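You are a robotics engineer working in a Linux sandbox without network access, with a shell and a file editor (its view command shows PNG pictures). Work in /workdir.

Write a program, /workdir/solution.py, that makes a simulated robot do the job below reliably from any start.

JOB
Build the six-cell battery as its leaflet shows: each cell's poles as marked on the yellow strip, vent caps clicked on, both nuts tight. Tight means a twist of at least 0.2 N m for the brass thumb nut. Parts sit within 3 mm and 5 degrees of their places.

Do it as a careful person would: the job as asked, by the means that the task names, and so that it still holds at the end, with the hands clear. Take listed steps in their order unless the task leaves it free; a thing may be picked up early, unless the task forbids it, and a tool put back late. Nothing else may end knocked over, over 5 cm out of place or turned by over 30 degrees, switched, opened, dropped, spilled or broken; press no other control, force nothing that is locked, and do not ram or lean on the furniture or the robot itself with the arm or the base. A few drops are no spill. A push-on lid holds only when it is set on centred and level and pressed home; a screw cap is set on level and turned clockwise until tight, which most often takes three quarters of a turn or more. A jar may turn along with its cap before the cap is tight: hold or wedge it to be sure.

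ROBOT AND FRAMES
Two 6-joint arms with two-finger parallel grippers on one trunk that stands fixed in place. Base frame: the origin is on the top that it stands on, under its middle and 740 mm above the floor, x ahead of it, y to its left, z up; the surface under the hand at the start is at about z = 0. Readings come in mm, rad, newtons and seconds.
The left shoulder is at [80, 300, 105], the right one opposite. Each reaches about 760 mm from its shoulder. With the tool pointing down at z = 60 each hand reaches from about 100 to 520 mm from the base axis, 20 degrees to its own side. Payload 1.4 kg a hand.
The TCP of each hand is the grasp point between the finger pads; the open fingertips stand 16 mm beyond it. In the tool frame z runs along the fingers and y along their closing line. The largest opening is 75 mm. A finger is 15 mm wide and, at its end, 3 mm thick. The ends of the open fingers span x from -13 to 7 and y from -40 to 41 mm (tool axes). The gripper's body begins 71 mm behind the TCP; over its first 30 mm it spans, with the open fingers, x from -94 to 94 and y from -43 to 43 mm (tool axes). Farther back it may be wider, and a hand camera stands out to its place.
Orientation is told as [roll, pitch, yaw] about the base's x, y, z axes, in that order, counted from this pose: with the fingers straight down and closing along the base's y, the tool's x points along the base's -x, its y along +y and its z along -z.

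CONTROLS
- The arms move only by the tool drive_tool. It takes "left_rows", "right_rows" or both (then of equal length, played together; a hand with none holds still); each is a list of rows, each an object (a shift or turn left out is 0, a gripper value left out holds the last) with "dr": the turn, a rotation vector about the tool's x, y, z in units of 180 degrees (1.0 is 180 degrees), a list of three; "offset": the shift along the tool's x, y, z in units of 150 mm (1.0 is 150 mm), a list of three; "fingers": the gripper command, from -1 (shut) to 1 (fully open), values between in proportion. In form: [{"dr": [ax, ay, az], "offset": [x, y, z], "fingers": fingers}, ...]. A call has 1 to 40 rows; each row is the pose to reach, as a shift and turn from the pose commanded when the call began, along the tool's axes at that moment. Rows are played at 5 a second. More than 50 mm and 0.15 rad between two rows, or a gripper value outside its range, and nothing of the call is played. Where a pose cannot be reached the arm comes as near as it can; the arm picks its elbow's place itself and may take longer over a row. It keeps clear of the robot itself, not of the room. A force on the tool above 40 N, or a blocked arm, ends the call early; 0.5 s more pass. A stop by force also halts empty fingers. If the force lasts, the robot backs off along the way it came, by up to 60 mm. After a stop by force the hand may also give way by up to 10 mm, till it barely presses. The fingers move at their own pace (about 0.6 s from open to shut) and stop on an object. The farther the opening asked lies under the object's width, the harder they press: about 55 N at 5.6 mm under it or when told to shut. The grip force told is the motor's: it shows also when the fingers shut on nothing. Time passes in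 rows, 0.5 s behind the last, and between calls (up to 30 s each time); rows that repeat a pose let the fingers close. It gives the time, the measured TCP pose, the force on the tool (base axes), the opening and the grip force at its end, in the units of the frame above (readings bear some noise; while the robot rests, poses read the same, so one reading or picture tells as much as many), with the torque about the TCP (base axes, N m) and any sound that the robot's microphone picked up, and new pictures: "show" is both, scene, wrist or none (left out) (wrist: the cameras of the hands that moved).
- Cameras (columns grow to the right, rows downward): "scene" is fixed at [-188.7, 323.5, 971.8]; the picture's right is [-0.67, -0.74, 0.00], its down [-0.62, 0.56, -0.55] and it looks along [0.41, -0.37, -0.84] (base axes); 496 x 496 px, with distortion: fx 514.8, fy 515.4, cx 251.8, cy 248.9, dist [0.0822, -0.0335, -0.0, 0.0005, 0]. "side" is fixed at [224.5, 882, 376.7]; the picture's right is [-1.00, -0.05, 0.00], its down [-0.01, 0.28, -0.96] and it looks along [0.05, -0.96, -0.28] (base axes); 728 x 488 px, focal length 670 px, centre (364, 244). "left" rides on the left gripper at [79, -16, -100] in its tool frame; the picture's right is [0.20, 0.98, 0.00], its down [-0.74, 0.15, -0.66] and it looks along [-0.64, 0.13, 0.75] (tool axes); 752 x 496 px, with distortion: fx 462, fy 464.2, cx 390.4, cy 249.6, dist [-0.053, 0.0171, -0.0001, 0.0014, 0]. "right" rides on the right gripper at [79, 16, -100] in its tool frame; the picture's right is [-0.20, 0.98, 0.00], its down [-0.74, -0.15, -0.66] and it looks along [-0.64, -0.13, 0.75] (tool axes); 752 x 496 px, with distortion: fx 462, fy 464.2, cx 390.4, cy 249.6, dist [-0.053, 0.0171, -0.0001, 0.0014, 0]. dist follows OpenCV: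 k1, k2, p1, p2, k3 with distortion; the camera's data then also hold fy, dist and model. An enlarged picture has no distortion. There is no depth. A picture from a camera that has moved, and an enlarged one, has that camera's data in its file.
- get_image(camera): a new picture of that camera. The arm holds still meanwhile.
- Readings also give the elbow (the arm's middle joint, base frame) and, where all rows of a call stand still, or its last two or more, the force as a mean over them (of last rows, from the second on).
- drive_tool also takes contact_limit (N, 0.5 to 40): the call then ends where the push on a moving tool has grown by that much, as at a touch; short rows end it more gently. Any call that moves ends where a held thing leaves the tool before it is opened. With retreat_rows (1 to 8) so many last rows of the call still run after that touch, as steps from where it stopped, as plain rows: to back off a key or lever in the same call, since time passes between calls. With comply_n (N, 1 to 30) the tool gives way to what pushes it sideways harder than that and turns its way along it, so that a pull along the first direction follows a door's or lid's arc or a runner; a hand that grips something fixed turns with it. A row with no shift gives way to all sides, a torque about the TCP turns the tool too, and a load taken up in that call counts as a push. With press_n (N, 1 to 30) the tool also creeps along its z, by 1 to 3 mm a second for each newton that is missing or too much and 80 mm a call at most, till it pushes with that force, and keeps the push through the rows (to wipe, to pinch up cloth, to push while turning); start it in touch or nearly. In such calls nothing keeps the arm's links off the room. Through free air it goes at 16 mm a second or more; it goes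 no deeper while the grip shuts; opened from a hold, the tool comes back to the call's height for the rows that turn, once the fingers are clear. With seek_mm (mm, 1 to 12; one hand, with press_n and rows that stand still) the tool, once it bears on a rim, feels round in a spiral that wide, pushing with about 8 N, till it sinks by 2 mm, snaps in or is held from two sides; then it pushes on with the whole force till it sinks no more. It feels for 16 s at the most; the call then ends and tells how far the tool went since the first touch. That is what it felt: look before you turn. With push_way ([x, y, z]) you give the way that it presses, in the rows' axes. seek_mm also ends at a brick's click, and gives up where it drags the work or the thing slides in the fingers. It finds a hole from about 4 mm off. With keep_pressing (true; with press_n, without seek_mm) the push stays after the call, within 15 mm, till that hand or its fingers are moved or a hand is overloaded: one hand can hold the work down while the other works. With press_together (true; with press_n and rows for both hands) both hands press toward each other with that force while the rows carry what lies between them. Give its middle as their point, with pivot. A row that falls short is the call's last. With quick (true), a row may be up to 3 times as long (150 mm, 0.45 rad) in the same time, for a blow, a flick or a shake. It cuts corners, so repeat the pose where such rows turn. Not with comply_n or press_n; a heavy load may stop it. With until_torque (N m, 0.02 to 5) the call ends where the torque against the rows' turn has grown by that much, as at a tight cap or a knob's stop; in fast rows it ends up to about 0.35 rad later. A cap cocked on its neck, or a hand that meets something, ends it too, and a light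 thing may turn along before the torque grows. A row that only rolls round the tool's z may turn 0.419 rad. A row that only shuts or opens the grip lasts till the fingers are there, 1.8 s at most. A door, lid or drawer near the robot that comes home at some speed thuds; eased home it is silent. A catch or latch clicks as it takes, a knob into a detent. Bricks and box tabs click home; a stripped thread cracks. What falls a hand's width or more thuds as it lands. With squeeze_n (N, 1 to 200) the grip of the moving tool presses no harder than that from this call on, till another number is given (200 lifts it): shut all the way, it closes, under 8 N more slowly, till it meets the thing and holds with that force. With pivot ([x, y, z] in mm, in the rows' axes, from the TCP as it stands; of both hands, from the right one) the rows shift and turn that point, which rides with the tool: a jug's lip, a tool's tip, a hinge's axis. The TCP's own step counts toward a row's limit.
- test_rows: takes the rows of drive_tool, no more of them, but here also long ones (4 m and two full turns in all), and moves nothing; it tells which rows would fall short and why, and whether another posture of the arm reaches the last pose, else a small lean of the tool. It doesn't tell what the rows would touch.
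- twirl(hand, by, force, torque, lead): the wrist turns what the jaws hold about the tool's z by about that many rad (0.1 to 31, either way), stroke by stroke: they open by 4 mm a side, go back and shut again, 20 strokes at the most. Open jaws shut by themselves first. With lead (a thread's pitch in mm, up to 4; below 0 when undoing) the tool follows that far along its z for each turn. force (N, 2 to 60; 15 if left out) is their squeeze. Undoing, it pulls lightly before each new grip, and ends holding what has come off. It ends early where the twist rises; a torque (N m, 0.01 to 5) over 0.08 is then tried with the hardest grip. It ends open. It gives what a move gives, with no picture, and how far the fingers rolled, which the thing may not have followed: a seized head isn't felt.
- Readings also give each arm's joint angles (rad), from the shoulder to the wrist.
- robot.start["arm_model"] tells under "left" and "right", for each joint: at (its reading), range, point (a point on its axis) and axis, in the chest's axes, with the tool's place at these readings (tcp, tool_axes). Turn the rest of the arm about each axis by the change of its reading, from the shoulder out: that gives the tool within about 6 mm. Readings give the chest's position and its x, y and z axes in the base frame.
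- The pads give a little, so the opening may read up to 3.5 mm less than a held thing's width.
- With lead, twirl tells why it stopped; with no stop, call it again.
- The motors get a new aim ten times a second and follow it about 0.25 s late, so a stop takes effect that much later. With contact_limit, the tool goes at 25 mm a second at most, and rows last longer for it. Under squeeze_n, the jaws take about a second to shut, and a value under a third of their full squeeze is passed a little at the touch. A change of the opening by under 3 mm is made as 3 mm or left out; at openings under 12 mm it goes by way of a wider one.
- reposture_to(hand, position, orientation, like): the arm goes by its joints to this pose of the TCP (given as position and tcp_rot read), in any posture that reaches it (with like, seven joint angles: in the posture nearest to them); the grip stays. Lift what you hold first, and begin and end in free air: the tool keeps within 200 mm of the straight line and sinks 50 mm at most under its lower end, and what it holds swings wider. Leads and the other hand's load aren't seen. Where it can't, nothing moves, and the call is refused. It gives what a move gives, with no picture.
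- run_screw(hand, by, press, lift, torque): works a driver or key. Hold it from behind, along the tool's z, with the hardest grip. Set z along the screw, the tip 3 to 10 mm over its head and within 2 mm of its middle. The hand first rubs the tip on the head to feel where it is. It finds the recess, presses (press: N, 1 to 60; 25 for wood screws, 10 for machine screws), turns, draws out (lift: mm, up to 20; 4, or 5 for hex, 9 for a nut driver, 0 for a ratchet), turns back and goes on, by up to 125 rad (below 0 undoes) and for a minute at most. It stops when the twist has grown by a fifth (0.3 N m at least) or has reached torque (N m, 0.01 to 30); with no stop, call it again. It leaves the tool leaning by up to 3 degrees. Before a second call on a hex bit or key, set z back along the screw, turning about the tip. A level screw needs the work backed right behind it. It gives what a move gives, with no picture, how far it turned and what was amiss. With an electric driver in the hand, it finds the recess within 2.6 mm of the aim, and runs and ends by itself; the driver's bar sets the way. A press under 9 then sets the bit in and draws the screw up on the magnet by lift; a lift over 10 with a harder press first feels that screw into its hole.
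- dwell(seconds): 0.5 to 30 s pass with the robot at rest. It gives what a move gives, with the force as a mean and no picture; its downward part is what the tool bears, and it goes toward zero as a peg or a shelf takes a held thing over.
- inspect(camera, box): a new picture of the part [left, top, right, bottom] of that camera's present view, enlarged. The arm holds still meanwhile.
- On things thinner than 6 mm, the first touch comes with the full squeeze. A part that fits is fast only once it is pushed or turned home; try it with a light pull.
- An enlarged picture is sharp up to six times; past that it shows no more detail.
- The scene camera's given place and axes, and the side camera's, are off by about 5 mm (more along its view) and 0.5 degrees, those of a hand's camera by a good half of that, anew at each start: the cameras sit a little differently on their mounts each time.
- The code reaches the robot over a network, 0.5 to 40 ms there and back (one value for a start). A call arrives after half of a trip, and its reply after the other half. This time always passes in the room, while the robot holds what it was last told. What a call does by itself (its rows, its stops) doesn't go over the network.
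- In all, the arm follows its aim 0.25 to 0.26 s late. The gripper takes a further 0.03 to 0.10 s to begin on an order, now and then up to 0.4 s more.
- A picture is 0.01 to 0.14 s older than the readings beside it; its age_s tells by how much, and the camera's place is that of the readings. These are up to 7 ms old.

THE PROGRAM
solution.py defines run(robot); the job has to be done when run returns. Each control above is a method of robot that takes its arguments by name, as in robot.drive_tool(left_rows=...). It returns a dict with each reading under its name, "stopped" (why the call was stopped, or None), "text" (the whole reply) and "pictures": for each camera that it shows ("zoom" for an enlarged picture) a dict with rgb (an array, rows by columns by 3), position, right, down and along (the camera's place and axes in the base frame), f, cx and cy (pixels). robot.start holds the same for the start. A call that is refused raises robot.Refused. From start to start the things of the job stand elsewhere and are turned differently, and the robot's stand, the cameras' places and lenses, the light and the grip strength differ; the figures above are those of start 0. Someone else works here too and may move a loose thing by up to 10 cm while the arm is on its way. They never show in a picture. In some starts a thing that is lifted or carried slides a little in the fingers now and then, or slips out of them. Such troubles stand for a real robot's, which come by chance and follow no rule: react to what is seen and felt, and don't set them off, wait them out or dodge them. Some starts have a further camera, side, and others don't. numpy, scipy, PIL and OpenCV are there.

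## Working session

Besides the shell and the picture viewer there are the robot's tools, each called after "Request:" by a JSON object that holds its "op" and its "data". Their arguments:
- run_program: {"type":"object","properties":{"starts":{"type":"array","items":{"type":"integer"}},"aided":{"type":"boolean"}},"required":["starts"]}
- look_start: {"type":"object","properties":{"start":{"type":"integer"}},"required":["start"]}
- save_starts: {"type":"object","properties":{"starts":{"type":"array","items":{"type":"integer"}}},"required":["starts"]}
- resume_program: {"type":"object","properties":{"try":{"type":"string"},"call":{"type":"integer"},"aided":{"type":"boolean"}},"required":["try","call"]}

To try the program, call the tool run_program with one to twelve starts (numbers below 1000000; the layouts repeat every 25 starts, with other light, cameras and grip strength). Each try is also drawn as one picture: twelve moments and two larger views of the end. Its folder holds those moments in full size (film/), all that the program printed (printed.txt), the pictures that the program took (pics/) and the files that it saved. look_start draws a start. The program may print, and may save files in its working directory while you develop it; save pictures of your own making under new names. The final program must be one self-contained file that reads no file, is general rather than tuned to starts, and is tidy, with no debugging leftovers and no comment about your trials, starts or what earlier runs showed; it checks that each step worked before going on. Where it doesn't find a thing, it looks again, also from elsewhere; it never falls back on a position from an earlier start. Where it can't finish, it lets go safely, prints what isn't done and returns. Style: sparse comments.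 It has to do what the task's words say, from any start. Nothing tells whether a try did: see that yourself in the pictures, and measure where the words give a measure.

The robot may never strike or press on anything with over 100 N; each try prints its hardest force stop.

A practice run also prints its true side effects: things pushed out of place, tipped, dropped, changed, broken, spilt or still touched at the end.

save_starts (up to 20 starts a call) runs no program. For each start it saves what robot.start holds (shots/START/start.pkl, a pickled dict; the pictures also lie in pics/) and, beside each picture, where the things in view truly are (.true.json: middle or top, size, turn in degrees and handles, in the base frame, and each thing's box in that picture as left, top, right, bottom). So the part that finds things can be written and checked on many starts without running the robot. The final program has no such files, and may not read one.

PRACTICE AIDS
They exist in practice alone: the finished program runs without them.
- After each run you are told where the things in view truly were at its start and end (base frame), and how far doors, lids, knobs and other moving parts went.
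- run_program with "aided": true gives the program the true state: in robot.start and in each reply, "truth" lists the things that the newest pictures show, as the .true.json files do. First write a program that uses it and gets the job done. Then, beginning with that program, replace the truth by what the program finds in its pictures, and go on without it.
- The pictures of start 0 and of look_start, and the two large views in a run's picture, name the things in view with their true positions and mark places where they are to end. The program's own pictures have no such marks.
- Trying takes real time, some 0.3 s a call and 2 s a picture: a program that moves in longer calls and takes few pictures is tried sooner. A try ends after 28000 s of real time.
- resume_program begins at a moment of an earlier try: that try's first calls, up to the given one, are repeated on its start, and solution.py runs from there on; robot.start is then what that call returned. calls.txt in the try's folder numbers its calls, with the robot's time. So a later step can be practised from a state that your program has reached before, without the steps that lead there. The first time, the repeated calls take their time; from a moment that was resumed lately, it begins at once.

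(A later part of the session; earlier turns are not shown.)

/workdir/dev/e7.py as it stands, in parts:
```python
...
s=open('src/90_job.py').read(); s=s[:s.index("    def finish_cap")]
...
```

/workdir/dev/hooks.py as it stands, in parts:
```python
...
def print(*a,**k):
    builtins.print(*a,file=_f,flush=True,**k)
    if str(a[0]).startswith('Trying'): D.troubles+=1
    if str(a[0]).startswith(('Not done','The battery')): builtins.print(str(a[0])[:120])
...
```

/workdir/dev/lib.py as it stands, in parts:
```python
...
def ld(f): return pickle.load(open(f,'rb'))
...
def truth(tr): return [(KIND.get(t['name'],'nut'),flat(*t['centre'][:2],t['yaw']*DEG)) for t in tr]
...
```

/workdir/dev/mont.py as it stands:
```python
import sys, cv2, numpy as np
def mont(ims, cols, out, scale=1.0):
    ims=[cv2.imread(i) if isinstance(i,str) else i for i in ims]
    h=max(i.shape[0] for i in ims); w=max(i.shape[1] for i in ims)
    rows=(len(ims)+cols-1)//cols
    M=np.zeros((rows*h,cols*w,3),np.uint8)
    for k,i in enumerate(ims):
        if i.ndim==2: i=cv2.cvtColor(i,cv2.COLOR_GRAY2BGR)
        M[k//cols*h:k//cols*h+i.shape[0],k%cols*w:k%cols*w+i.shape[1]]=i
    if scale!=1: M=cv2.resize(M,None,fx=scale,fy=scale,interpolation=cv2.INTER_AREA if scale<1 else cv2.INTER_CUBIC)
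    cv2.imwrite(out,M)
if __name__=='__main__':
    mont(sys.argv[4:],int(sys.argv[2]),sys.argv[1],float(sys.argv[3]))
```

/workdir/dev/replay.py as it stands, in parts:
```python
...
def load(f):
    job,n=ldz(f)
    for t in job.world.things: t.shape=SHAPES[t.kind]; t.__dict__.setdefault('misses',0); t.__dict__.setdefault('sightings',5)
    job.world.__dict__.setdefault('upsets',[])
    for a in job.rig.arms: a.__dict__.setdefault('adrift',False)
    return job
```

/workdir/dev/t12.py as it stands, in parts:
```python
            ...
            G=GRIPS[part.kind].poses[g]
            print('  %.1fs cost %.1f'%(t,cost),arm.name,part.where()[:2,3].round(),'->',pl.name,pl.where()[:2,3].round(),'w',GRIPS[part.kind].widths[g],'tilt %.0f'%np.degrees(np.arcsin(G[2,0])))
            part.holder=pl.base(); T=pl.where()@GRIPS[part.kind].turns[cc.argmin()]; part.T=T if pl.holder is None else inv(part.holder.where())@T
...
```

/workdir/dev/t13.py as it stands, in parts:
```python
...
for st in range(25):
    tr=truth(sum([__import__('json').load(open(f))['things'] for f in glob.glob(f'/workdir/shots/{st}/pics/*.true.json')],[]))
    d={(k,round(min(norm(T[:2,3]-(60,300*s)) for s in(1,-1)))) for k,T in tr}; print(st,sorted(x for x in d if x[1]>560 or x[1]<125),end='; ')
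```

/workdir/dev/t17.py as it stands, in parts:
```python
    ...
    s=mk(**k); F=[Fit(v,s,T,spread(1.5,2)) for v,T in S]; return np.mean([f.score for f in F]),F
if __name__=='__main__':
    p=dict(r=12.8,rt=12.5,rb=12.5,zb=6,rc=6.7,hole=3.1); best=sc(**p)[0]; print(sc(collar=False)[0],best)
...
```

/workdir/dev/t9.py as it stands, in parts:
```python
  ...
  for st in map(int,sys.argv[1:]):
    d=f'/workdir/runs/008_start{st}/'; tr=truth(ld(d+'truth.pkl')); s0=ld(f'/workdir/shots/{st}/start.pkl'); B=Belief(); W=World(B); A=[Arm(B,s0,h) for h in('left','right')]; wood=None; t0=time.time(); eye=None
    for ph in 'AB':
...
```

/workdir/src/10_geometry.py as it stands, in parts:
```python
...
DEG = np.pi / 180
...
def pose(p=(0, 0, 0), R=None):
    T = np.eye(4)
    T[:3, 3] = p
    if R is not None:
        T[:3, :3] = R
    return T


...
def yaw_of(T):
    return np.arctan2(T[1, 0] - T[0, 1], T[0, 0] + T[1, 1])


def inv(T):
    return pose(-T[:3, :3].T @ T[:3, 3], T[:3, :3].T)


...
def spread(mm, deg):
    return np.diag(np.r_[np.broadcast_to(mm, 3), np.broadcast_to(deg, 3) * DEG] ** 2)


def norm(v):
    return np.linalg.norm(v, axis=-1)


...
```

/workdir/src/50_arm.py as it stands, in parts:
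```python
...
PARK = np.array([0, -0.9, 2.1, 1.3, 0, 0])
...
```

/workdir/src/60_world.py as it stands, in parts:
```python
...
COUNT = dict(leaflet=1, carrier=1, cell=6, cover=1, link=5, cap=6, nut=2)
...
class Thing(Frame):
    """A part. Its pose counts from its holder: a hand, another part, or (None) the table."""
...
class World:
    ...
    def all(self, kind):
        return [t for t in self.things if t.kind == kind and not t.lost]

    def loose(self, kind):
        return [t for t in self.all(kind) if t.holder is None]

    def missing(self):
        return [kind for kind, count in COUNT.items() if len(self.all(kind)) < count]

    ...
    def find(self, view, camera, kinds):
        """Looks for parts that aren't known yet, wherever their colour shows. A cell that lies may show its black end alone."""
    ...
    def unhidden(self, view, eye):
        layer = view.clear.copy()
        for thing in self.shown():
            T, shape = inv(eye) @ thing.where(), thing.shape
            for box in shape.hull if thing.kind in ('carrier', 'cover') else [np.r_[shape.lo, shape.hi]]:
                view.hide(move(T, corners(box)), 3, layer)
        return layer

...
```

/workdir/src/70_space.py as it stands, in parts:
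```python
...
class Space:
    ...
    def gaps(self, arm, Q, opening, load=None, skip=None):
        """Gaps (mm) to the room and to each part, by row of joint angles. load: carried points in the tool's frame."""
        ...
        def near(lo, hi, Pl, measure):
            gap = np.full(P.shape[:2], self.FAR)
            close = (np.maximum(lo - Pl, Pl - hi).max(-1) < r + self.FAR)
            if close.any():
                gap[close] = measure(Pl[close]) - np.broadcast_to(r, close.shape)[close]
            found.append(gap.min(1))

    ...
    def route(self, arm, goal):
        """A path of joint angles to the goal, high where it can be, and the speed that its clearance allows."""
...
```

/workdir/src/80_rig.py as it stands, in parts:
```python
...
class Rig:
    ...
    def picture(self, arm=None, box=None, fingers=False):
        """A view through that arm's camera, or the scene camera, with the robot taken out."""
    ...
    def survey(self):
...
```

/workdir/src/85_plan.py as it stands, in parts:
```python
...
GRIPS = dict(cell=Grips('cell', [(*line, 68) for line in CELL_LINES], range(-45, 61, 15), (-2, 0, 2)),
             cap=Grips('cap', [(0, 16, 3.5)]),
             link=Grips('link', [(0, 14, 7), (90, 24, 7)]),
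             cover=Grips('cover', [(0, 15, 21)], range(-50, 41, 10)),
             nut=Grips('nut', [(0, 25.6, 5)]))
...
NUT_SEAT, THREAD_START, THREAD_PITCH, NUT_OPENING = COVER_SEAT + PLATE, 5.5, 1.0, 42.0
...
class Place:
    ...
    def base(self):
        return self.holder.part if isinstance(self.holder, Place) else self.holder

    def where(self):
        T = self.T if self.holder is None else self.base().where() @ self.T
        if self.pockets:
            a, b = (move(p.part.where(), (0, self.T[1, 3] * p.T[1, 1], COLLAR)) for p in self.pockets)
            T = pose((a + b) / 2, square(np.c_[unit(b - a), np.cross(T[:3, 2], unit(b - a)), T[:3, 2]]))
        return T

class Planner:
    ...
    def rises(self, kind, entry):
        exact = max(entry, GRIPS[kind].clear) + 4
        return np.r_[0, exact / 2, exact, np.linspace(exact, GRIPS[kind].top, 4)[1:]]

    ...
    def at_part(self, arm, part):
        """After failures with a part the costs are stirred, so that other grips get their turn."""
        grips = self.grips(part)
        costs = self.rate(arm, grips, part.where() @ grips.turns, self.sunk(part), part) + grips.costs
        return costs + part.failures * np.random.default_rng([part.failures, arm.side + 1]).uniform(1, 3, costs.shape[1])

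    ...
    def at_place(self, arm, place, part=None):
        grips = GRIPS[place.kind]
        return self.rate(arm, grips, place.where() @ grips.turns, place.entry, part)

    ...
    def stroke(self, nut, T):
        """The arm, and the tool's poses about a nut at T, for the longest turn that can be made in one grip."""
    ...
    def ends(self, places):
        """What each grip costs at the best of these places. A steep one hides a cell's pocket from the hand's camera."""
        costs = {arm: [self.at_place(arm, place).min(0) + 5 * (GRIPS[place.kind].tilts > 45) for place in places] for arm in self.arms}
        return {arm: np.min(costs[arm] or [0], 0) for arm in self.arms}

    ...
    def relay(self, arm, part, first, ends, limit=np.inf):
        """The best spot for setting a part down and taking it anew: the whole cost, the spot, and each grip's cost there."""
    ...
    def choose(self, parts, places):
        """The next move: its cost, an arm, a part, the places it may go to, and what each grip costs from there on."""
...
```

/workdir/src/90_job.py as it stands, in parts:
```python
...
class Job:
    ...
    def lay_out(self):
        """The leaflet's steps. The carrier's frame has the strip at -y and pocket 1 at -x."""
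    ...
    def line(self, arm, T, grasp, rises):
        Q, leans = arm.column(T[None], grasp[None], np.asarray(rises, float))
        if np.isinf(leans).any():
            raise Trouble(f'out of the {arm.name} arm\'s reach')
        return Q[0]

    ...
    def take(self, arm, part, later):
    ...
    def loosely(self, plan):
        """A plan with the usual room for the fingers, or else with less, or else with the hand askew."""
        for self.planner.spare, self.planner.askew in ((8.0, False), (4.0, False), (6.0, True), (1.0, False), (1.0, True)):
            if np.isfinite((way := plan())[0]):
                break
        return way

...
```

```bash
cd /workdir; cat src/30_view.py; ls shots/3 shots/3/pics; python3 -c "
import json;d=json.load(open('shots/3/pics/000_scene.true.json'));print(json.dumps(d)[:2500])"
```

```text
# ---------------------------------------------------------------- pictures

TABLE_RGB = np.array([200.0, 160, 100])
# Colours of each stuff once the table reads TABLE_RGB: log red/green, log green/blue, log brightness, and their spreads.
COLOURS = {
    WOOD: [(.215, .45, 0, .03, .06, .3)],
    BLUE: [(-.27, -.19, -.8, .09, .08, .45)],
    THREAD: [(.18, .26, -.8, .07, .08, .3), (.08, .13, -.3, .08, .09, .45)],
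    RED: [(1.17, .22, -.45, .2, .13, .3), (.7, .12, -.25, .15, .08, .25), (.98, .38, -1.05, .13, .09, .2)],
    BLACK: [(.05, .08, -1.1, .05, .06, .33), (.17, .28, -1.3, .06, .1, .27)],
    CREAM: [(.07, .23, .2, .035, .05, .25), (.17, .39, -.1, .04, .06, .3), (.21, .46, -.8, .04, .06, .2)],
    STEEL: [(.08, .13, -.3, .08, .09, .45), (.2, .33, -.45, .06, .06, .25)],
    ORANGE: [(.76, 1.0, -.35, .07, .22, .3), (.58, .52, -.2, .07, .1, .25), (.87, .92, -1.1, .09, .14, .2)],
    COPPER: [(.6, .62, -.6, .1, .16, .3), (.37, .42, -.3, .06, .07, .35), (.75, .78, -1.2, .07, .1, .2)],
    YELLOW: [(.25, 1.6, -.2, .055, .3, .32), (.12, .9, .15, .035, .1, .15), (.35, 1.6, -.7, .05, .28, .25)],
    BRASS: [(.35, 1.1, -.8, .08, .22, .4), (.24, .95, .1, .06, .13, .25), (.48, 1.45, -.65, .05, .18, .28)],
    CLEAR: [(.1, .22, 0, .04, .06, .3)],
    DARK: [(.15, .3, -1.4, .2, .4, .45)],
    PAPER: [(.03, .06, .2, .035, .05, .25)],
    FINGER: [(.13, .25, -1.15, .07, .12, .25)],
}


def tint(rgb):
    v = np.log(rgb + 10.0)
    return np.stack([v[..., 0] - v[..., 1], v[..., 1] - v[..., 2], np.log((rgb.mean(-1) + 10) / 163)], -1)


def colour_table():
    shades = tint(np.indices((64, 64, 80)).reshape(3, -1).T[:, ::-1] * 4 + 2.0).astype(np.float32)
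    table = np.zeros((len(COLOURS), len(shades)), np.float32)
    for stuff, blobs in COLOURS.items():
        for blob in np.array(blobs, np.float32):
            far = (((shades - blob[:3]) / blob[3:]) ** 2).sum(1)
            table[stuff] = np.maximum(table[stuff], 1 / (1 + (far / 7) ** 3))
    return table, shades[:, 2].copy()


LIKENESS, BRIGHTNESS = colour_table()
SHADE = np.array([blobs[0][2] for blobs in COLOURS.values()], np.float32)


def table_colour(px, before):
    """The table's colour among these pixels; the earlier value where too little of it shows."""
    if len(px) < 300:
        return TABLE_RGB if before is None else before
    t = tint(px * (1 if before is None else TABLE_RGB / before))
    if before is None:
        near = (abs(t[:, 0] - 0.25) < 0.17) & (abs(t[:, 1] - 0.6) < 0.27)
        near &= t[:, 2] > np.percentile(t[near, 2] if near.any() else t[:, 2], 30)
    else:
        near = (abs(t[:, 0] - 0.22) < 0.06) & (abs(t[:, 1] - 0.47) < 0.12) & (t[:, 2] > -0.8)
    return np.median(px[near], 0) if near.sum() >= 300 else table_colour([], before)


class View:
    """A picture without distortion, its colours levelled by the table's."""

    def __init__(self, shot, fixed=False):
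        rgb, self.fixed = np.ascontiguousarray(shot['rgb']), fixed
        self.given = pose(shot['position'], square(np.c_[shot['right'], shot['down'], shot['along']]))
        self.focal = np.array([shot['f'], shot.get('fy', shot['f'])])
        self.centre = np.array([shot['cx'], shot['cy']]) - 0.5
        self.size = np.array(rgb.shape[1::-1])
        self.clear = np.ones(rgb.shape[:2], np.uint8)
        if shot.get('dist') is not None:
            K = np.c_[np.r_[np.diag(self.focal), [[0, 0]]], np.r_[self.centre, 1]]
            grid = cv2.initUndistortRectifyMap(K, np.array(shot['dist'], float), None, K, rgb.shape[1::-1], cv2.CV_32F)
            rgb = cv2.remap(rgb, *grid, cv2.INTER_CUBIC, borderMode=cv2.BORDER_REPLICATE)
            self.clear = cv2.remap(self.clear, *grid, cv2.INTER_NEAREST)
        self.clear[[0, 1, -2, -1]] = self.clear[:, [0, 1, -2, -1]] = 0
        self.rgb = cv2.GaussianBlur(rgb.astype(np.float32), (0, 0), 0.7)

    def level(self, before, unhidden):
        uv = np.mgrid[:self.size[0]:6, :self.size[1]:6].T
        bare = (self.rays(uv) @ self.given[2, :3] < -0.15) & (self.at(unhidden, uv) > 0)
        self.wood = table_colour(self.at(self.rgb, uv[bare]), before)
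        self.rgb *= np.float32(TABLE_RGB / self.wood)
        c = np.minimum(self.rgb * 0.25, [79, 63, 63]).astype(np.int32)
        self.code = (c[..., 2] * 64 + c[..., 1]) * 80 + c[..., 0]

    def pixels(self, P):
        return P[..., :2] / np.maximum(P[..., 2:], 1) * self.focal + self.centre

    def rays(self, uv):
        x = (uv - self.centre) / self.focal
        return unit(np.concatenate([x, np.ones_like(x[..., :1])], -1))

    def at(self, layer, uv):
        u = np.clip(uv[..., 0] + 0.5, 0, self.size[0] - 1).astype(np.int32)
        v = np.clip(uv[..., 1] + 0.5, 0, self.size[1] - 1).astype(np.int32)
        return layer[v, u]

    def like(self, stuff):
        return LIKENESS[stuff][self.code]

    def hide(self, P, margin=0, layer=None):
        """Takes the outline of these points (camera frame) out of the picture."""
        P = P[P[:, 2] > 8]
        if len(P) > 2:
            hull = cv2.convexHull(np.clip(self.pixels(P), -5000, 5000).astype(np.int32))
            layer = self.clear if layer is None else layer
            cv2.fillConvexPoly(layer, hull, 0)
            if margin:
                cv2.polylines(layer, [hull], True, 0, 2 * margin)

    def hide_balls(self, P, radii):
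        for (u, v), z, r in zip(self.pixels(P), P[:, 2], radii):
            if z > 60 and abs(u) + abs(v) < 9000:
                cv2.circle(self.clear, (int(u), int(v)), int(r * self.focal[0] / z), 0, -1)

    def spots(self, weight, least):
        """Middles and areas of the patches where the weight is high."""
        _, _, stats, middles = cv2.connectedComponentsWithStats(np.uint8(weight > 0.5) & self.clear)
        big = np.nonzero(stats[1:, 4] >= least)[0] + 1
        return middles[big], stats[big, 4]


# ---------------------------------------------------------------- fitting a shape to a picture

RANDOM = np.random.default_rng(0).standard_normal((1500, 6))


class Outline:
    """The edge points of a part that a camera can see. T and the others' poses are in the camera's frame."""

    def __init__(self, view, shape, T, others, most=260, cut=True):
        eye = inv(T)[:3, 3]
        P, along, out, inner, outer = shape.outline(eye)
        self.whole = len(P)
        Pc = move(T, P)
        keep = np.nonzero((Pc[:, 2] > 25) & (view.at(view.clear, view.pixels(Pc)) >= cut))[0]
        if len(keep) > 2 * most:
            keep = keep[np.argsort(RANDOM[keep % 1500, 0])[:2 * most]]
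        P, along, out, inner, outer, Pc = (a[keep] for a in (P, along, out, inner, outer, Pc))
        far = norm(Pc)
        gap = np.maximum(2 * far / view.focal[0], 0.5)[:, None] * (out @ T[:3, :3].T)
        rays = unit(np.r_[Pc, Pc + gap])
        depth, stuff = shape.cast(eye, rays @ T[:3, :3])
        hidden = depth[:len(P)] < far - 1.5
        for other, To in others:
            middle = move(To, other.middle)
            if (norm(np.cross(rays, middle)) < other.size).any():
                d, s = other.cast(inv(To)[:3, 3], rays @ To[:3, :3], 0)
                hidden |= np.minimum(d[:len(P)], d[len(P):]) < far - 1.5
                depth, stuff = np.minimum(d, depth), np.where(d < depth, s, stuff)
        behind = np.where(np.isfinite(depth), stuff, WOOD)[len(P):]
        seen = np.nonzero(~hidden)[0]
        self.share = len(seen) / max(len(P), 1) * min(1, len(P) / min(self.whole, 2 * most))
        seen = seen[np.argsort(RANDOM[seen, 1])[:most]]
        self.P, self.along, self.out, self.inner = P[seen], along[seen], out[seen], inner[seen]
        self.outer = np.where(outer < 0, behind, outer)[seen]

    def project(self, view, T):
        """Pixels, outward normals in the picture, and the pixels' change per nudge of the part."""
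        Pc, R = move(T, self.P), T[:3, :3]
        z = np.maximum(Pc[:, 2], 10)[:, None, None]
        D = (R[:2] - Pc[:, :2, None] / z * R[2]) * view.focal[:, None] / z
        t = (D @ self.along[:, :, None])[..., 0]
        n = unit(t[:, ::-1] * [1, -1])
        n *= np.sign((n * (D @ self.out[:, :, None])[..., 0]).sum(1))[:, None]
        return view.pixels(Pc), n, np.concatenate([D, np.cross(self.P[:, None], D)], 2)

    def match(self, view, uv, n, width):
        """How well the colours on both sides of the edges agree with the part's, for many placings at once."""
        inside, outside = view.at(view.code, uv - min(width, 3) * n), view.at(view.code, uv + width * n)
        a = LIKENESS[self.inner, inside]
        step = a - LIKENESS[self.inner, outside]
        step += 0.5 * (LIKENESS[self.outer, outside] - LIKENESS[self.outer, inside])
        drop = np.clip(SHADE[self.inner] - SHADE[self.outer], -1, 1)
        step += drop * np.clip(1.5 * (BRIGHTNESS[inside] - BRIGHTNESS[outside]), -0.7, 0.7)
        weight = np.where(np.isin(self.inner, (CREAM, STEEL, CLEAR)), 0.5, 1)
        return (np.where(view.at(view.clear, uv), 0.6 * a + step, 0.6) * weight).mean(-1)

    def edges(self, view, uv, n, reach):
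        """Where along each normal the picture has a fitting edge, and how sure that is."""
        s = np.arange(-reach - 2, reach + 2.01, 0.5)
        grid = (uv[:, None] + s[:, None] * n[:, None]).astype(np.float32)
        rgb = cv2.remap(view.rgb, grid, None, cv2.INTER_LINEAR, borderMode=cv2.BORDER_REPLICATE)
        d = rgb[:, 3:] - rgb[:, :-3]
        slope = norm(d + 1.2 * (d - d.mean(-1, keepdims=True)))
        slope = (slope[:, 1:] + slope[:, :-1]) / 2
        left, mid, right = slope[:, 1:-3], slope[:, 2:-2], slope[:, 3:-1]
        strength = (mid / (rgb[:, 4:-4].mean(-1) + 25)) ** 2
        like = LIKENESS[self.inner[:, None], view.at(view.code, grid)]
        differs = (self.inner != self.outer)[:, None]
        sure = strength / (strength + 0.012) * (0.2 + 0.8 * like[:, :-8]) * (1 - 0.5 * differs * like[:, 8:])
        sure *= (mid >= left) & (mid > right) & (view.at(view.clear, grid[:, 4:-4]) > 0)
        k = np.arange(len(uv)), np.argmax(sure * np.exp(-(s[4:-4] / reach) ** 2), 1)
        bend = np.maximum(2 * mid[k] - left[k] - right[k], 1e-6)
        return s[4:-4][k[1]] + np.clip(0.25 * (right[k] - left[k]) / bend, -0.3, 0.3), sure[k], like[k]


def search(view, line, T, cov):
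    """The likeliest nudge by the colours alone, from draws that close in on it."""
    uv, n, J = line.project(view, T)
    info, mean, size = np.linalg.inv(cov), np.zeros(6), np.ptp(uv, axis=0).min()
    for count in (1500, 600, 400, 400, 400, 400):
        blur = np.sqrt(np.einsum('nij,jk,nik->n', J, cov, J).mean() / 2)
        if blur < 1.3:
            break
        draws = mean + 1.3 * np.r_[[[0] * 6], RANDOM[:count]] @ np.linalg.cholesky(cov).T
        spots = np.float32(uv) + (np.float32(draws) @ np.float32(J.reshape(-1, 6).T)).reshape(len(draws), -1, 2)
        score = line.match(view, spots, np.float32(n), np.clip(0.4 * blur, 1.5, max(size / 5, 1.5)))
        best = draws[np.argsort(((draws @ info) * draws).sum(1) * 0.006 - score)[:25]]
        share = unit(np.arange(25.0, 0, -1)) ** 2
        mean = share @ best
        cov = 0.8 * (best - mean).T * share @ (best - mean) + 0.06 * cov
    return mean


class Fit:
    """A part's pose in a picture, from a guess T and its covariance. shift is the nudge from the guess."""

    def __init__(self, view, shape, T, cov, others=()):
        self.T, self.shift, self.info, self.score, self.count, self.share = T, np.zeros(6), np.zeros((6, 6)), 0, 0, 0
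        self.surprise = 0
        line = Outline(view, shape, T, others, 150)
        if len(line.P) < 12:
            return
        prior, self.shift = np.linalg.inv(cov), search(view, line, T, cov)
        for reach in (6, 4, 3, 2, 2):
            self.T = T @ nudge(self.shift)
            if reach > 2:
                line = Outline(view, shape, self.T, others)
            self.count, self.share = len(line.P), line.share
            if self.count < 12:
                return
            uv, n, J = line.project(view, self.T)
            off, sure, like = line.edges(view, uv, n, reach)
            J, step = (n[:, None] @ J)[:, 0], np.zeros(6)
            for _ in range(4):
                miss = off - J @ step
                w = sure / (1 + (miss / (0.3 * reach)) ** 2) * min(1, 60 / self.count) / 0.4
                self.info = J.T * w @ J
                step = np.linalg.solve(self.info + prior, J.T @ (w * off) - prior @ self.shift)
            self.shift = self.shift + step
        self.T, self.line, self.hit = T @ nudge(self.shift), line, np.minimum(2 * sure, 1) * (abs(miss) < 1.2)
        self.score = (self.hit * (0.3 + 0.7 * like)).mean()
        self.surprise = self.shift @ prior @ self.shift
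shots/3:
pics
start.pkl

shots/3/pics:
000_left.json
000_left.png
000_left.true.json
000_right.json
000_right.png
000_right.true.json
000_scene.json
000_scene.png
000_scene.true.json
000_side.json
000_side.png
000_side.true.json
{"time_s": 0.0, "things": [{"name": "blue cell carrier", "centre": [351.0, -31.0, 72.0], "size": [312.0, 80.0, 143.0], "yaw": -93.0, "tilt": 0, "foot_top_z": [0.0, 143.0], "box": [183, 202, 294, 332]}, {"name": "wet cell", "centre": [473.0, 162.0, 53.0], "size": [32.0, 52.0, 105.0], "yaw": -20.0, "tilt": 0, "foot_top_z": [0.0, 105.0]}, {"name": "wet cell", "centre": [370.0, 355.0, 53.0], "size": [32.0, 52.0, 105.0], "yaw": 0.0, "tilt": 0, "foot_top_z": [0.0, 105.0], "box": [41, 350, 93, 413]}, {"name": "wet cell", "centre": [202.0, -64.0, 53.0], "size": [32.0, 52.0, 105.0], "yaw": -148.0, "tilt": 0, "foot_top_z": [0.0, 105.0], "box": [289, 264, 309, 318]}, {"name": "wet cell", "centre": [309.0, 253.0, 53.0], "size": [32.0, 52.0, 105.0], "yaw": 28.0, "tilt": 0, "foot_top_z": [0.0, 105.0], "box": [121, 335, 155, 392]}, {"name": "wet cell", "centre": [117.0, -15.0, 53.0], "size": [32.0, 52.0, 105.0], "yaw": 97.0, "tilt": 0, "foot_top_z": [0.0, 105.0], "box": [303, 300, 339, 355]}, {"name": "wet cell", "centre": [409.0, 248.0, 53.0], "size": [32.0, 52.0, 105.0], "yaw": 153.0, "tilt": 0, "foot_top_z": [0.0, 105.0], "box": [86, 311, 127, 358]}, {"name": "cell link", "centre": [333.0, -382.0, 12.0], "size": [58.0, 14.0, 23.0], "yaw": 73.0, "tilt": 0, "foot_top_z": [0.0, 23.0], "box": [320, 206, 341, 220]}, {"name": "cell link", "centre": [575.0, -367.0, 12.0], "size": [58.0, 14.0, 23.0], "yaw": -150.0, "tilt": 0, "foot_top_z": [0.0, 23.0], "box": [245, 176, 266, 187]}, {"name": "cell link", "centre": [187.0, -293.0, 12.0], "size": [58.0, 14.0, 23.0], "yaw":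 161.0, "tilt": 0, "foot_top_z": [0.0, 23.0], "box": [352, 246, 373, 264]}, {"name": "cell link", "centre": [470.0, -384.0, 12.0], "size": [58.0, 14.0, 23.0], "yaw": 111.0, "tilt": 0, "foot_top_z": [0.0, 23.0], "box": [284, 186, 295, 202]}, {"name": "cell link", "centre": [179.0, -150.0, 12.0], "size": [58.0, 14.0, 23.0], "yaw": -151.0, "tilt": 0, "foot_top_z": [0.0, 23.0], "box": [316, 281, 344, 295]}, {"name": "clear cover", "centre": [459.0, -132.0, 20.0], "size": [312.0, 56.0, 40.0], "yaw": -92.0, "tilt": 0, "foot_top_z": [0.0, 40.0], "box": [182, 208, 278, 279]}, {"name": "vent cap", "centre": [408.0, -331.0, 8.0], "size": [16.0, 16.0, 16.0], "yaw": 29.0, "tilt": 0, "foot_top_z": [0.0, 16.0], "box": [292, 206, 299, 215]}, {"name": "vent cap", "centre": [305.0, -219.0, 8.0], "size": [16.0, 16.0, 16.0], "yaw": -167.0, "tilt": 0, "foot_top_z": [0.0, 16.0], "box": [298, 243, 305, 253]}, {"name": "vent cap", "c
```

```bash
cd /workdir; export OMP_NUM_THREADS=1; cat > dev/t40.py <<'E'
from lib import *
import json,collections
class R0:
    def __init__(s,st): s.start=ld(f'/workdir/shots/{st}/start.pkl')
    def get_image(s,camera): return s.start
def mk(st):
    job=Job(R0(st)); rig=job.rig; W=job.world
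    v=rig.picture(); 
    W.find(v,rig.scene.guess,['leaflet'])
    tr={}
    for f in glob.glob(f'/workdir/shots/{st}/pics/*.true.json'):
        for t in json.load(open(f))['things']: tr[(t['name'],*t['centre'])]=t
    for kind,T in truth(tr.values()):
        t=Thing(job.belief,kind,T,spread(1,1)); t.fit=True; W.things.append(t)
    W.floor.take(v,rig.scene.T,W.unhidden(v,rig.scene.T))
    for t in W.things:
        if t.kind!='leaflet':
            a=W.floor.near(t,15+0.6*min(t.shape.hi[2],110)); W.floor.votes[a]=np.maximum(W.floor.votes[a],1)
    W.floor.survey()
    for a in rig.arms: a.q=PARK.copy(); a.aimed=PARK.copy()
    return job
if __name__=='__main__':
  for st in sys.argv[1:]:
    job=mk(st); W=job.world; rig=job.rig; P=job.planner
    print('==',st,'missing',{k:COUNT[k]-len(W.all(k)) for k in W.missing()},'floor',W.floor.lo,W.floor.hi,'carrier',[(t.T[:2,3],round(yaw_of(t.T)/DEG)) for t in W.all('carrier')],flush=True)
    if not W.all('carrier'): continue
    W.strip=9; W.marks[0]=9*(-1)**np.arange(6)
    job.lay_out()
    for places in job.steps:
        for _ in range(14):
            op=[p for p in places if not p.part]
            if not op: break
            if not W.loose(op[0].kind):
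                k=op[0]; t=Thing(job.belief,k.kind,np.eye(4),spread(1,1)); W.things.append(t); t.holder=k.base(); t.T=inv(t.holder.where())@k.where(); k.part=t; continue
            t=time.time(); cost,arm,part,targets,later=job.loosely(lambda:P.choose(W.loose(op[0].kind),op)); t=time.time()-t
            if np.isinf(cost):
                print('  INF',op[0].name,[p.T[:2,3] for p in W.loose(op[0].kind)]); 
                k=op[0]; t=W.loose(k.kind)[0]; t.holder=k.base(); t.T=inv(t.holder.where())@k.where(); k.part=t; continue
            grips=P.grips(part); c=P.at_part(arm,part)+later; s,g=np.unravel_index(c.argmin(),c.shape); G=grips.poses[g]; T0=part.where()@grips.turns[s]; note=''
            try:
                arm.opening=min(grips.widths[g]+22,75); rises=P.rises(part.kind,0)
                Q=job.line(arm,T0,G,rises); arm.q=PARK.copy(); m=job.space.route(arm,Q[2])[1]
                arm.q=Q[-1]; arm.opening=0; arm.width=arm.gripped=grips.widths[g]; part.holder=arm; part.T=inv(G); arm.held=part
                costs={pl:P.at_place(arm,pl,part)[:,0] for pl in targets}; pl=min(costs,key=lambda p:costs[p].min())
                if np.isinf(costs[pl].min()):
                    note+=' SETDOWN'; pl=job.loosely(lambda:P.relay(arm,part,0,P.ends(op)))[1]; costs={pl:P.at_place(arm,pl,part)[:,0]}
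                T=pl.where()@GRIPS[part.kind].turns[costs[pl].argmin()]
                Q=job.line(arm,T,G,P.rises(part.kind,pl.entry)); m2=job.space.route(arm,Q[-1])[1]
                if min(m,m2)<0.5: note+=' margins %.0f %.0f'%(18*m,18*m2)
            except Exception as e:
                note+=' FAIL '+repr(e); pl=op[0]; T=pl.where()
            arm.held=None; arm.q=PARK.copy()
            if cost>9 or note or P.spare<8: print('  %.1fs cost %.1f'%(t,cost),arm.name,part.kind,T0[:2,3].round(),'->',pl.name,pl.where()[:2,3].round(),'w',grips.widths[g],'tilt',grips.tilts[g],'spare',P.spare,'askew'*P.askew,note,flush=True)
            part.holder=pl.base(); part.T=T if pl.holder is None else inv(part.holder.where())@T
            if pl.holder is None: part.moves+=1
            else: pl.part=part
    for pl in job.steps[-1]:
        try: a,poses=P.stroke(pl.part,pl.where()@pose(-THREAD_START*Z)); print('  stroke',a.name,5*len(poses),end='')
        except Trouble as e: print('  STROKE',e,end='')
    print(flush=True)
E
cd dev; (timeout 560 python3 t40.py 0 1 2 3 5 6 8 9 10 11 12 13 > /tmp/a.txt 2>&1 &  timeout 560 python3 t40.py 14 15 16 17 18 19 20 21 22 23 24 > /tmp/b.txt 2>&1; wait); cat /tmp/a.txt /tmp/b.txt
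```

```text
== 0 missing {'cap': 3, 'nut': 2} floor [-999. -564.] [774. 484.] carrier [(array([319., -90.]), 93)]
  2.2s cost 10.0 right cell [129. 196.] -> a free spot [200. -10.] w 32.0 tilt 60 spare 8.0  
  stroke right 170  stroke left 160
== 1 missing {'cap': 3, 'nut': 2} floor [-999. -684.] [754. 440.] carrier [(array([ 345., -173.]), -90)]
  stroke right 155  stroke right 170
== 2 missing {'cap': 3, 'nut': 2} floor [-999. -754.] [764. 440.] carrier [(array([ 360., -240.]), -83)]
  stroke right 165  stroke right 170
== 3 missing {'cap': 3, 'nut': 2} floor [-999. -534.] [754. 494.] carrier [(array([351., -31.]), -93)]
  stroke left 165  stroke right 170
== 5 missing {'leaflet': 1, 'link': 1, 'cap': 2, 'nut': 2} floor [-999. -440.] [744. 494.] carrier [(array([370., -11.]), 91)]
  stroke right 165  stroke left 165
== 6 missing {'cap': 3, 'nut': 2} floor [-999. -764.] [744. 440.] carrier [(array([ 358., -267.]), -91)]
  stroke right 165  stroke right 170
== 8 missing {'cap': 3, 'nut': 2} floor [-999. -484.] [784. 594.] carrier [(array([346.,  17.]), 97)]
  stroke right 160  stroke left 170
== 9 missing {'cap': 3, 'nut': 2} floor [-999. -754.] [754. 440.] carrier [(array([ 360., -271.]), 84)]
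  stroke right 170  stroke right 160
== 10 missing {'cap': 3, 'nut': 2} floor [-999. -504.] [764. 604.] carrier [(array([345., -23.]), -90)]
  stroke left 165  stroke right 170
== 11 missing {'cap': 3, 'nut': 2} floor [-999. -544.] [764. 484.] carrier [(array([369., -54.]), -89)]
  stroke left 155  stroke right 170
== 12 missing {'cap': 3, 'nut': 2} floor [-999. -504.] [694. 704.] carrier [(array([284., -33.]), -92)]
  2.0s cost 9.4 left cell [196. 225.] -> a free spot [170.  50.] w 32.0 tilt 0 spare 8.0  
  4.7s cost 18.2 right cap [ -10. -291.] -> vent cap 1 [288.  72.] w 17.5 tilt -30 spare 1.0 askew  FAIL Trouble('no free way for the right arm')
  8.6s cost 9.3 left link [214. -79.] -> a free spot [120.  90.] w 24.0 tilt 39 spare 8.0  
  stroke left 170  stroke right 170
== 13 missing {'cap': 3, 'nut': 2} floor [-999. -634.] [754. 474.] carrier [(array([ 308., -144.]), -92)]
  1.8s cost 6.2 right cap [ 634. -442.] -> vent cap 1 [312. -39.] w 19.0 tilt 43 spare 6.0 askew 
  stroke left 155  stroke right 170
== 14 missing {'cap': 3, 'nut': 2} floor [-999. -564.] [744. 534.] carrier [(array([346., -60.]), -102)]
  0.9s cost 7.8 right cap [ 130. -338.] -> vent cap 1 [368.  43.] w 16.0 tilt -30 spare 8.0   margins 5 10
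  stroke left 155  stroke right 170
== 15 missing {'cap': 3, 'nut': 2} floor [-999. -464.] [764. 644.] carrier [(array([351.,  91.]), -93)]
  stroke left 170  stroke right 155
== 16 missing {'cap': 3, 'nut': 2} floor [-999. -564.] [764. 544.] carrier [(array([360.,  13.]), 84)]
  stroke right 165  stroke left 165
== 17 missing {'cap': 3, 'nut': 2} floor [-999. -664.] [754. 440.] carrier [(array([250., -32.]), -177)]
  0.5s cost 2.6 right cell [ 125. -177.] -> cell 6 [145. -37.] w 33.125 tilt 15 spare 6.0 askew 
  stroke right 140  stroke right 145
== 18 missing {'cap': 3, 'nut': 2} floor [-999. -454.] [744. 694.] carrier [(array([355.,  95.]), 89)]
  stroke right 155  stroke left 170
== 19 missing {'cap': 3, 'nut': 2} floor [-999. -440.] [764. 544.] carrier [(array([344.,   4.]), -96)]
  stroke left 170  stroke right 170
== 20 missing {'cap': 3, 'nut': 2} floor [-999. -564.] [744. 574.] carrier [(array([ 340., -102.]), -87)]
  0.1s cost 5.7 right link [ 173. -319.] -> link 4-5 [ 325. -145.] w 14.0 tilt 10 spare 8.0   FAIL Trouble('no free way for the right arm')
  stroke left 155  stroke right 170
== 21 missing {'cap': 3, 'nut': 2} floor [-999. -644.] [764. 464.] carrier [(array([ 367., -143.]), -94)]
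  stroke left 145  stroke right 170
== 22 missing {'cap': 3, 'nut': 2} floor [-999. -654.] [754. 440.] carrier [(array([ 357., -206.]), -97)]
  2.0s cost 10.1 right link [ 123. -418.] -> a free spot [120. -70.] w 14.0 tilt -30 spare 8.0  
  stroke right 155  stroke right 170
== 23 missing {'cap': 3, 'nut': 2} floor [-999. -664.] [774. 494.] carrier [(array([ 336., -168.]), -83)]
  0.4s cost 2.0 right cell [195. 107.] -> cell 1 [323. -64.] w 52.0 tilt 30 spare 8.0   FAIL ValueError('operands could not be broadcast together with shapes (37,) (38,) ')
  3.4s cost 9.5 right link [ 174. -292.] -> a free spot [120. -40.] w 24.0 tilt -15 spare 8.0  
  stroke right 155  stroke right 170
== 24 missing {'cap': 3, 'nut': 2} floor [-999. -644.] [754. 504.] carrier [(array([ 320., -213.]), -91)]
  0.2s cost 6.8 right link [ 211. -361.] -> link 2-3 [ 303. -171.] w 14.0 tilt -15 spare 8.0   margins 5 18
  1.8s cost 10.8 right link [ 317. -600.] -> a free spot [170.  50.] w 24.0 tilt 43 spare 8.0  
  stroke right 160  stroke right 170
```

```bash
cd /workdir; export OMP_NUM_THREADS=1; cat > dev/t41.py <<'E'
from t40 import *
st=sys.argv[1]; job=mk(st); W=job.world; rig=job.rig; P=job.planner
print([a.chain.base for a in rig.arms], rig.arms[1].chain.low, rig.arms[1].chain.high)
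kind=sys.argv[2]; p=np.array(sys.argv[3:5],float); part=min(W.all(kind),key=lambda t:norm(t.where()[:2,3]-p))
print([(t.kind,t.T[:2,3]) for t in W.things if norm(t.T[:2,3]-p)<200])
names=['own','table','walls','clutter','other','pole']
for P.spare,P.askew in ((8.0, False), (4.0, False), (6.0, True), (1.0, False), (1.0, True)):
  for arm in rig.arms:
    grips=P.grips(part); c=P.at_part(arm,part)
    for i in np.argsort(c.ravel())[:5]:
        s,g=np.unravel_index(i,c.shape)
        if np.isinf(c[s,g]): break
        Q=job.line(arm,part.where()@grips.turns[s],grips.poses[g],P.rises(kind,0)); arm.opening=grips.widths[g]+22
        gp=job.space.gaps(arm,Q,arm.opening,skip=part)
        try: r=job.space.route(arm,Q[2])[1]
        except Trouble: r=None
        print(P.spare,P.askew,arm.name,'%.1f'%c[s,g],grips.tilts[g],Q[2],gp.min(1).round(1),gp.argmin(1),r)
E
cd dev; python3 t41.py 20 link 173 -319;  python3 t41.py 12 cap -10 -291
```

```text
[array([ 60., 300., 105.]), array([  60., -300.,  105.])] [-2.58 -1.54  0.03 -1.54 -1.54 -2.06] [3.02 2.06 3.05 1.54 1.54 2.06]
[('link', array([ 178., -181.])), ('link', array([  90., -450.])), ('link', array([ 173., -319.]))]
8.0 False right 0.7 0 [-0.35 -0.44  2.49  1.09 -0.   -0.48] [11.2 15.  19.  18.7 20.6 22.7] [0 0 0 0 0 0] 0.7222222222222222
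8.0 False right 0.7 -15 [-0.45 -0.16  2.37  1.17  0.09 -0.36] [12.2 22.6 24.2 28.3 31.  29.4] [1 0 0 0 0 0] 1.0
8.0 False right 0.7 10 [-0.23 -0.63  2.56  1.07 -0.1  -0.58] [10.6 11.2  9.2  9.  11.7 16.1] [0 0 0 0 0 0] 0.7222222222222222
8.0 False right 1.4 -30 [-0.51  0.12  2.26  1.26  0.15 -0.27] [12.4 22.9 32.4 31.9 32.7 30. ] [1 1 0 0 0 0] 1.0
8.0 False right 1.8 10 [-0.08 -0.63  2.56  1.1   0.13  0.82] [ 3.8  3.6  5.   4.9  7.8 12.9] [0 0 0 0 0 0] None
4.0 False right 0.7 0 [-0.35 -0.44  2.49  1.09 -0.   -0.48] [11.2 15.  19.  18.7 20.6 22.7] [0 0 0 0 0 0] 0.7222222222222222
4.0 False right 0.7 -15 [-0.45 -0.16  2.37  1.17  0.09 -0.36] [12.2 22.6 24.2 28.3 31.  29.4] [1 0 0 0 0 0] 1.0
4.0 False right 0.7 10 [-0.23 -0.63  2.56  1.07 -0.1  -0.58] [10.6 11.2  9.2  9.  11.7 16.1] [0 0 0 0 0 0] 0.7222222222222222
4.0 False right 1.4 -30 [-0.51  0.12  2.26  1.26  0.15 -0.27] [12.4 22.9 32.4 31.9 32.7 30. ] [1 1 0 0 0 0] 1.0
4.0 False right 1.8 10 [-0.08 -0.63  2.56  1.1   0.13  0.82] [ 3.8  3.6  5.   4.9  7.8 12.9] [0 0 0 0 0 0] None
6.0 True right 1.7 0 [-0.15 -0.3   2.42  1.16 -0.16 -0.68] [ 9.2 19.7 23.9 24.7 25.8 26.9] [1 1 0 0 0 0] 1.0
6.0 True right 1.7 10 [-0.02 -0.45  2.48  1.14 -0.27 -0.79] [ 9.4 15.5 14.8 16.2 19.5 23. ] [1 0 0 0 0 0] 1.0
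6.0 True right 1.8 0 [-0.09 -0.3   2.42  1.17  0.14  0.85] [ 7.7 18.2 21.4 22.  23.5 25. ] [1 1 0 0 0 0] 0.4444444444444444
6.0 True right 1.9 10 [-0.25 -0.41  2.47  1.17  0.26  0.99] [ 7.9 15.3 14.1 14.9 17.9 21.1] [1 0 0 0 0 0] 0.4444444444444444
6.0 True right 2.0 -15 [-0.3  -0.07  2.31  1.23 -0.05 -0.55] [ 9.  19.5 30.  34.7 31.9 28.3] [1 1 1 0 0 0] 1.0
1.0 False right 0.7 0 [-0.35 -0.44  2.49  1.09 -0.   -0.48] [11.2 15.  19.  18.7 20.6 22.7] [0 0 0 0 0 0] 0.7222222222222222
1.0 False right 0.7 -15 [-0.45 -0.16  2.37  1.17  0.09 -0.36] [12.2 22.6 24.2 28.3 31.  29.4] [1 0 0 0 0 0] 1.0
1.0 False right 0.7 10 [-0.23 -0.63  2.56  1.07 -0.1  -0.58] [10.6 11.2  9.2  9.  11.7 16.1] [0 0 0 0 0 0] 0.7222222222222222
1.0 False right 1.4 -30 [-0.51  0.12  2.26  1.26  0.15 -0.27] [12.4 22.9 32.4 31.9 32.7 30. ] [1 1 0 0 0 0] 1.0
1.0 False right 1.8 10 [-0.08 -0.63  2.56  1.1   0.13  0.82] [ 3.8  3.6  5.   4.9  7.8 12.9] [0 0 0 0 0 0] None
1.0 True right 1.6 0 [-0.15 -0.3   2.42  1.16 -0.16 -0.68] [ 9.2 19.7 23.9 24.7 25.8 26.9] [1 1 0 0 0 0] 1.0
1.0 True right 1.7 10 [-0.02 -0.45  2.48  1.14 -0.27 -0.79] [ 9.4 15.5 14.8 16.2 19.5 23. ] [1 0 0 0 0 0] 1.0
1.0 True right 1.8 0 [-0.09 -0.3   2.42  1.17  0.14  0.85] [ 7.7 18.2 21.4 22.  23.5 25. ] [1 1 0 0 0 0] 0.4444444444444444
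1.0 True right 1.8 10 [-0.25 -0.41  2.47  1.17  0.26  0.99] [ 7.9 15.3 14.1 14.9 17.9 21.1] [1 0 0 0 0 0] 0.4444444444444444
1.0 True right 2.0 -15 [-0.3  -0.07  2.31  1.23 -0.05 -0.55] [ 9.  19.5 30.  34.7 31.9 28.3] [1 1 1 0 0 0] 1.0
[array([ 60., 300., 105.]), array([  60., -300.,  105.])] [-2.58 -1.54  0.03 -1.54 -1.54 -2.06] [3.02 2.06 3.05 1.54 1.54 2.06]
[('link', array([  63., -142.])), ('cap', array([ -10., -291.]))]
1.0 True right 17.4 -30 [ 2.7   0.04  2.4   1.26  0.02 -0.43] [ 6.   6.1  6.1  5.1 -0.7 -7.4] [1 0 0 0 0 0] None
1.0 True right 21.3 -30 [ 2.47  0.09  2.41  1.3   0.03 -0.77] [  1.4   3.9   1.   -3.7  -7.7 -12.2] [1 0 0 0 0 0] None
1.0 True right 23.0 -30 [ 2.82  0.14  2.36  1.3  -0.07 -0.63] [ 1.4  6.3  6.3  5.9 -1.2 -8.8] [1 0 0 0 0 0] None
```

Request:
{"op": "look_start", "data": {"start": 12}}

```text
time_s: 0.0
left_position: [397.0, 294.4, 113.8]
left_tcp_rot: [-0.011, 0.014, 0.005]
left_wrist_force: [-1.5, -0.3, 0.0]
left_wrist_torque: [-0.01, -0.04, 0.02]
left_grip_width: 75.0
left_grip_force: 0.0
left_joint angles: [0.01, 0.44, 0.0, 1.333, 1.382, 1.56, 0.014]
left_elbow: [191.8, 299.2, 344.1]
right_position: [397.8, -295.1, 121.7]
right_tcp_rot: [0.01, 0.021, -0.003]
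right_wrist_force: [1.1, 0.5, 1.1]
right_wrist_torque: [0.01, 0.01, 0.0]
right_grip_width: 75.0
right_grip_force: 0.0
right_joint angles: [0.009, 0.452, 0.0, 1.285, 1.426, 1.56, 0.01]
right_elbow: [194.9, -299.0, 342.0]
chest position: [0.1, 0.2, 105.0]
chest axes: [[1.0, 0.0, 0.0], [0.0, 1.0, 0.0], [0.0, 0.0, 1.0]]
pictures: runs/033_start12/pics/000_scene.png, runs/033_start12/pics/000_right.png, runs/033_start12/pics/000_left.png, runs/033_start12/pics/000_side.png
```

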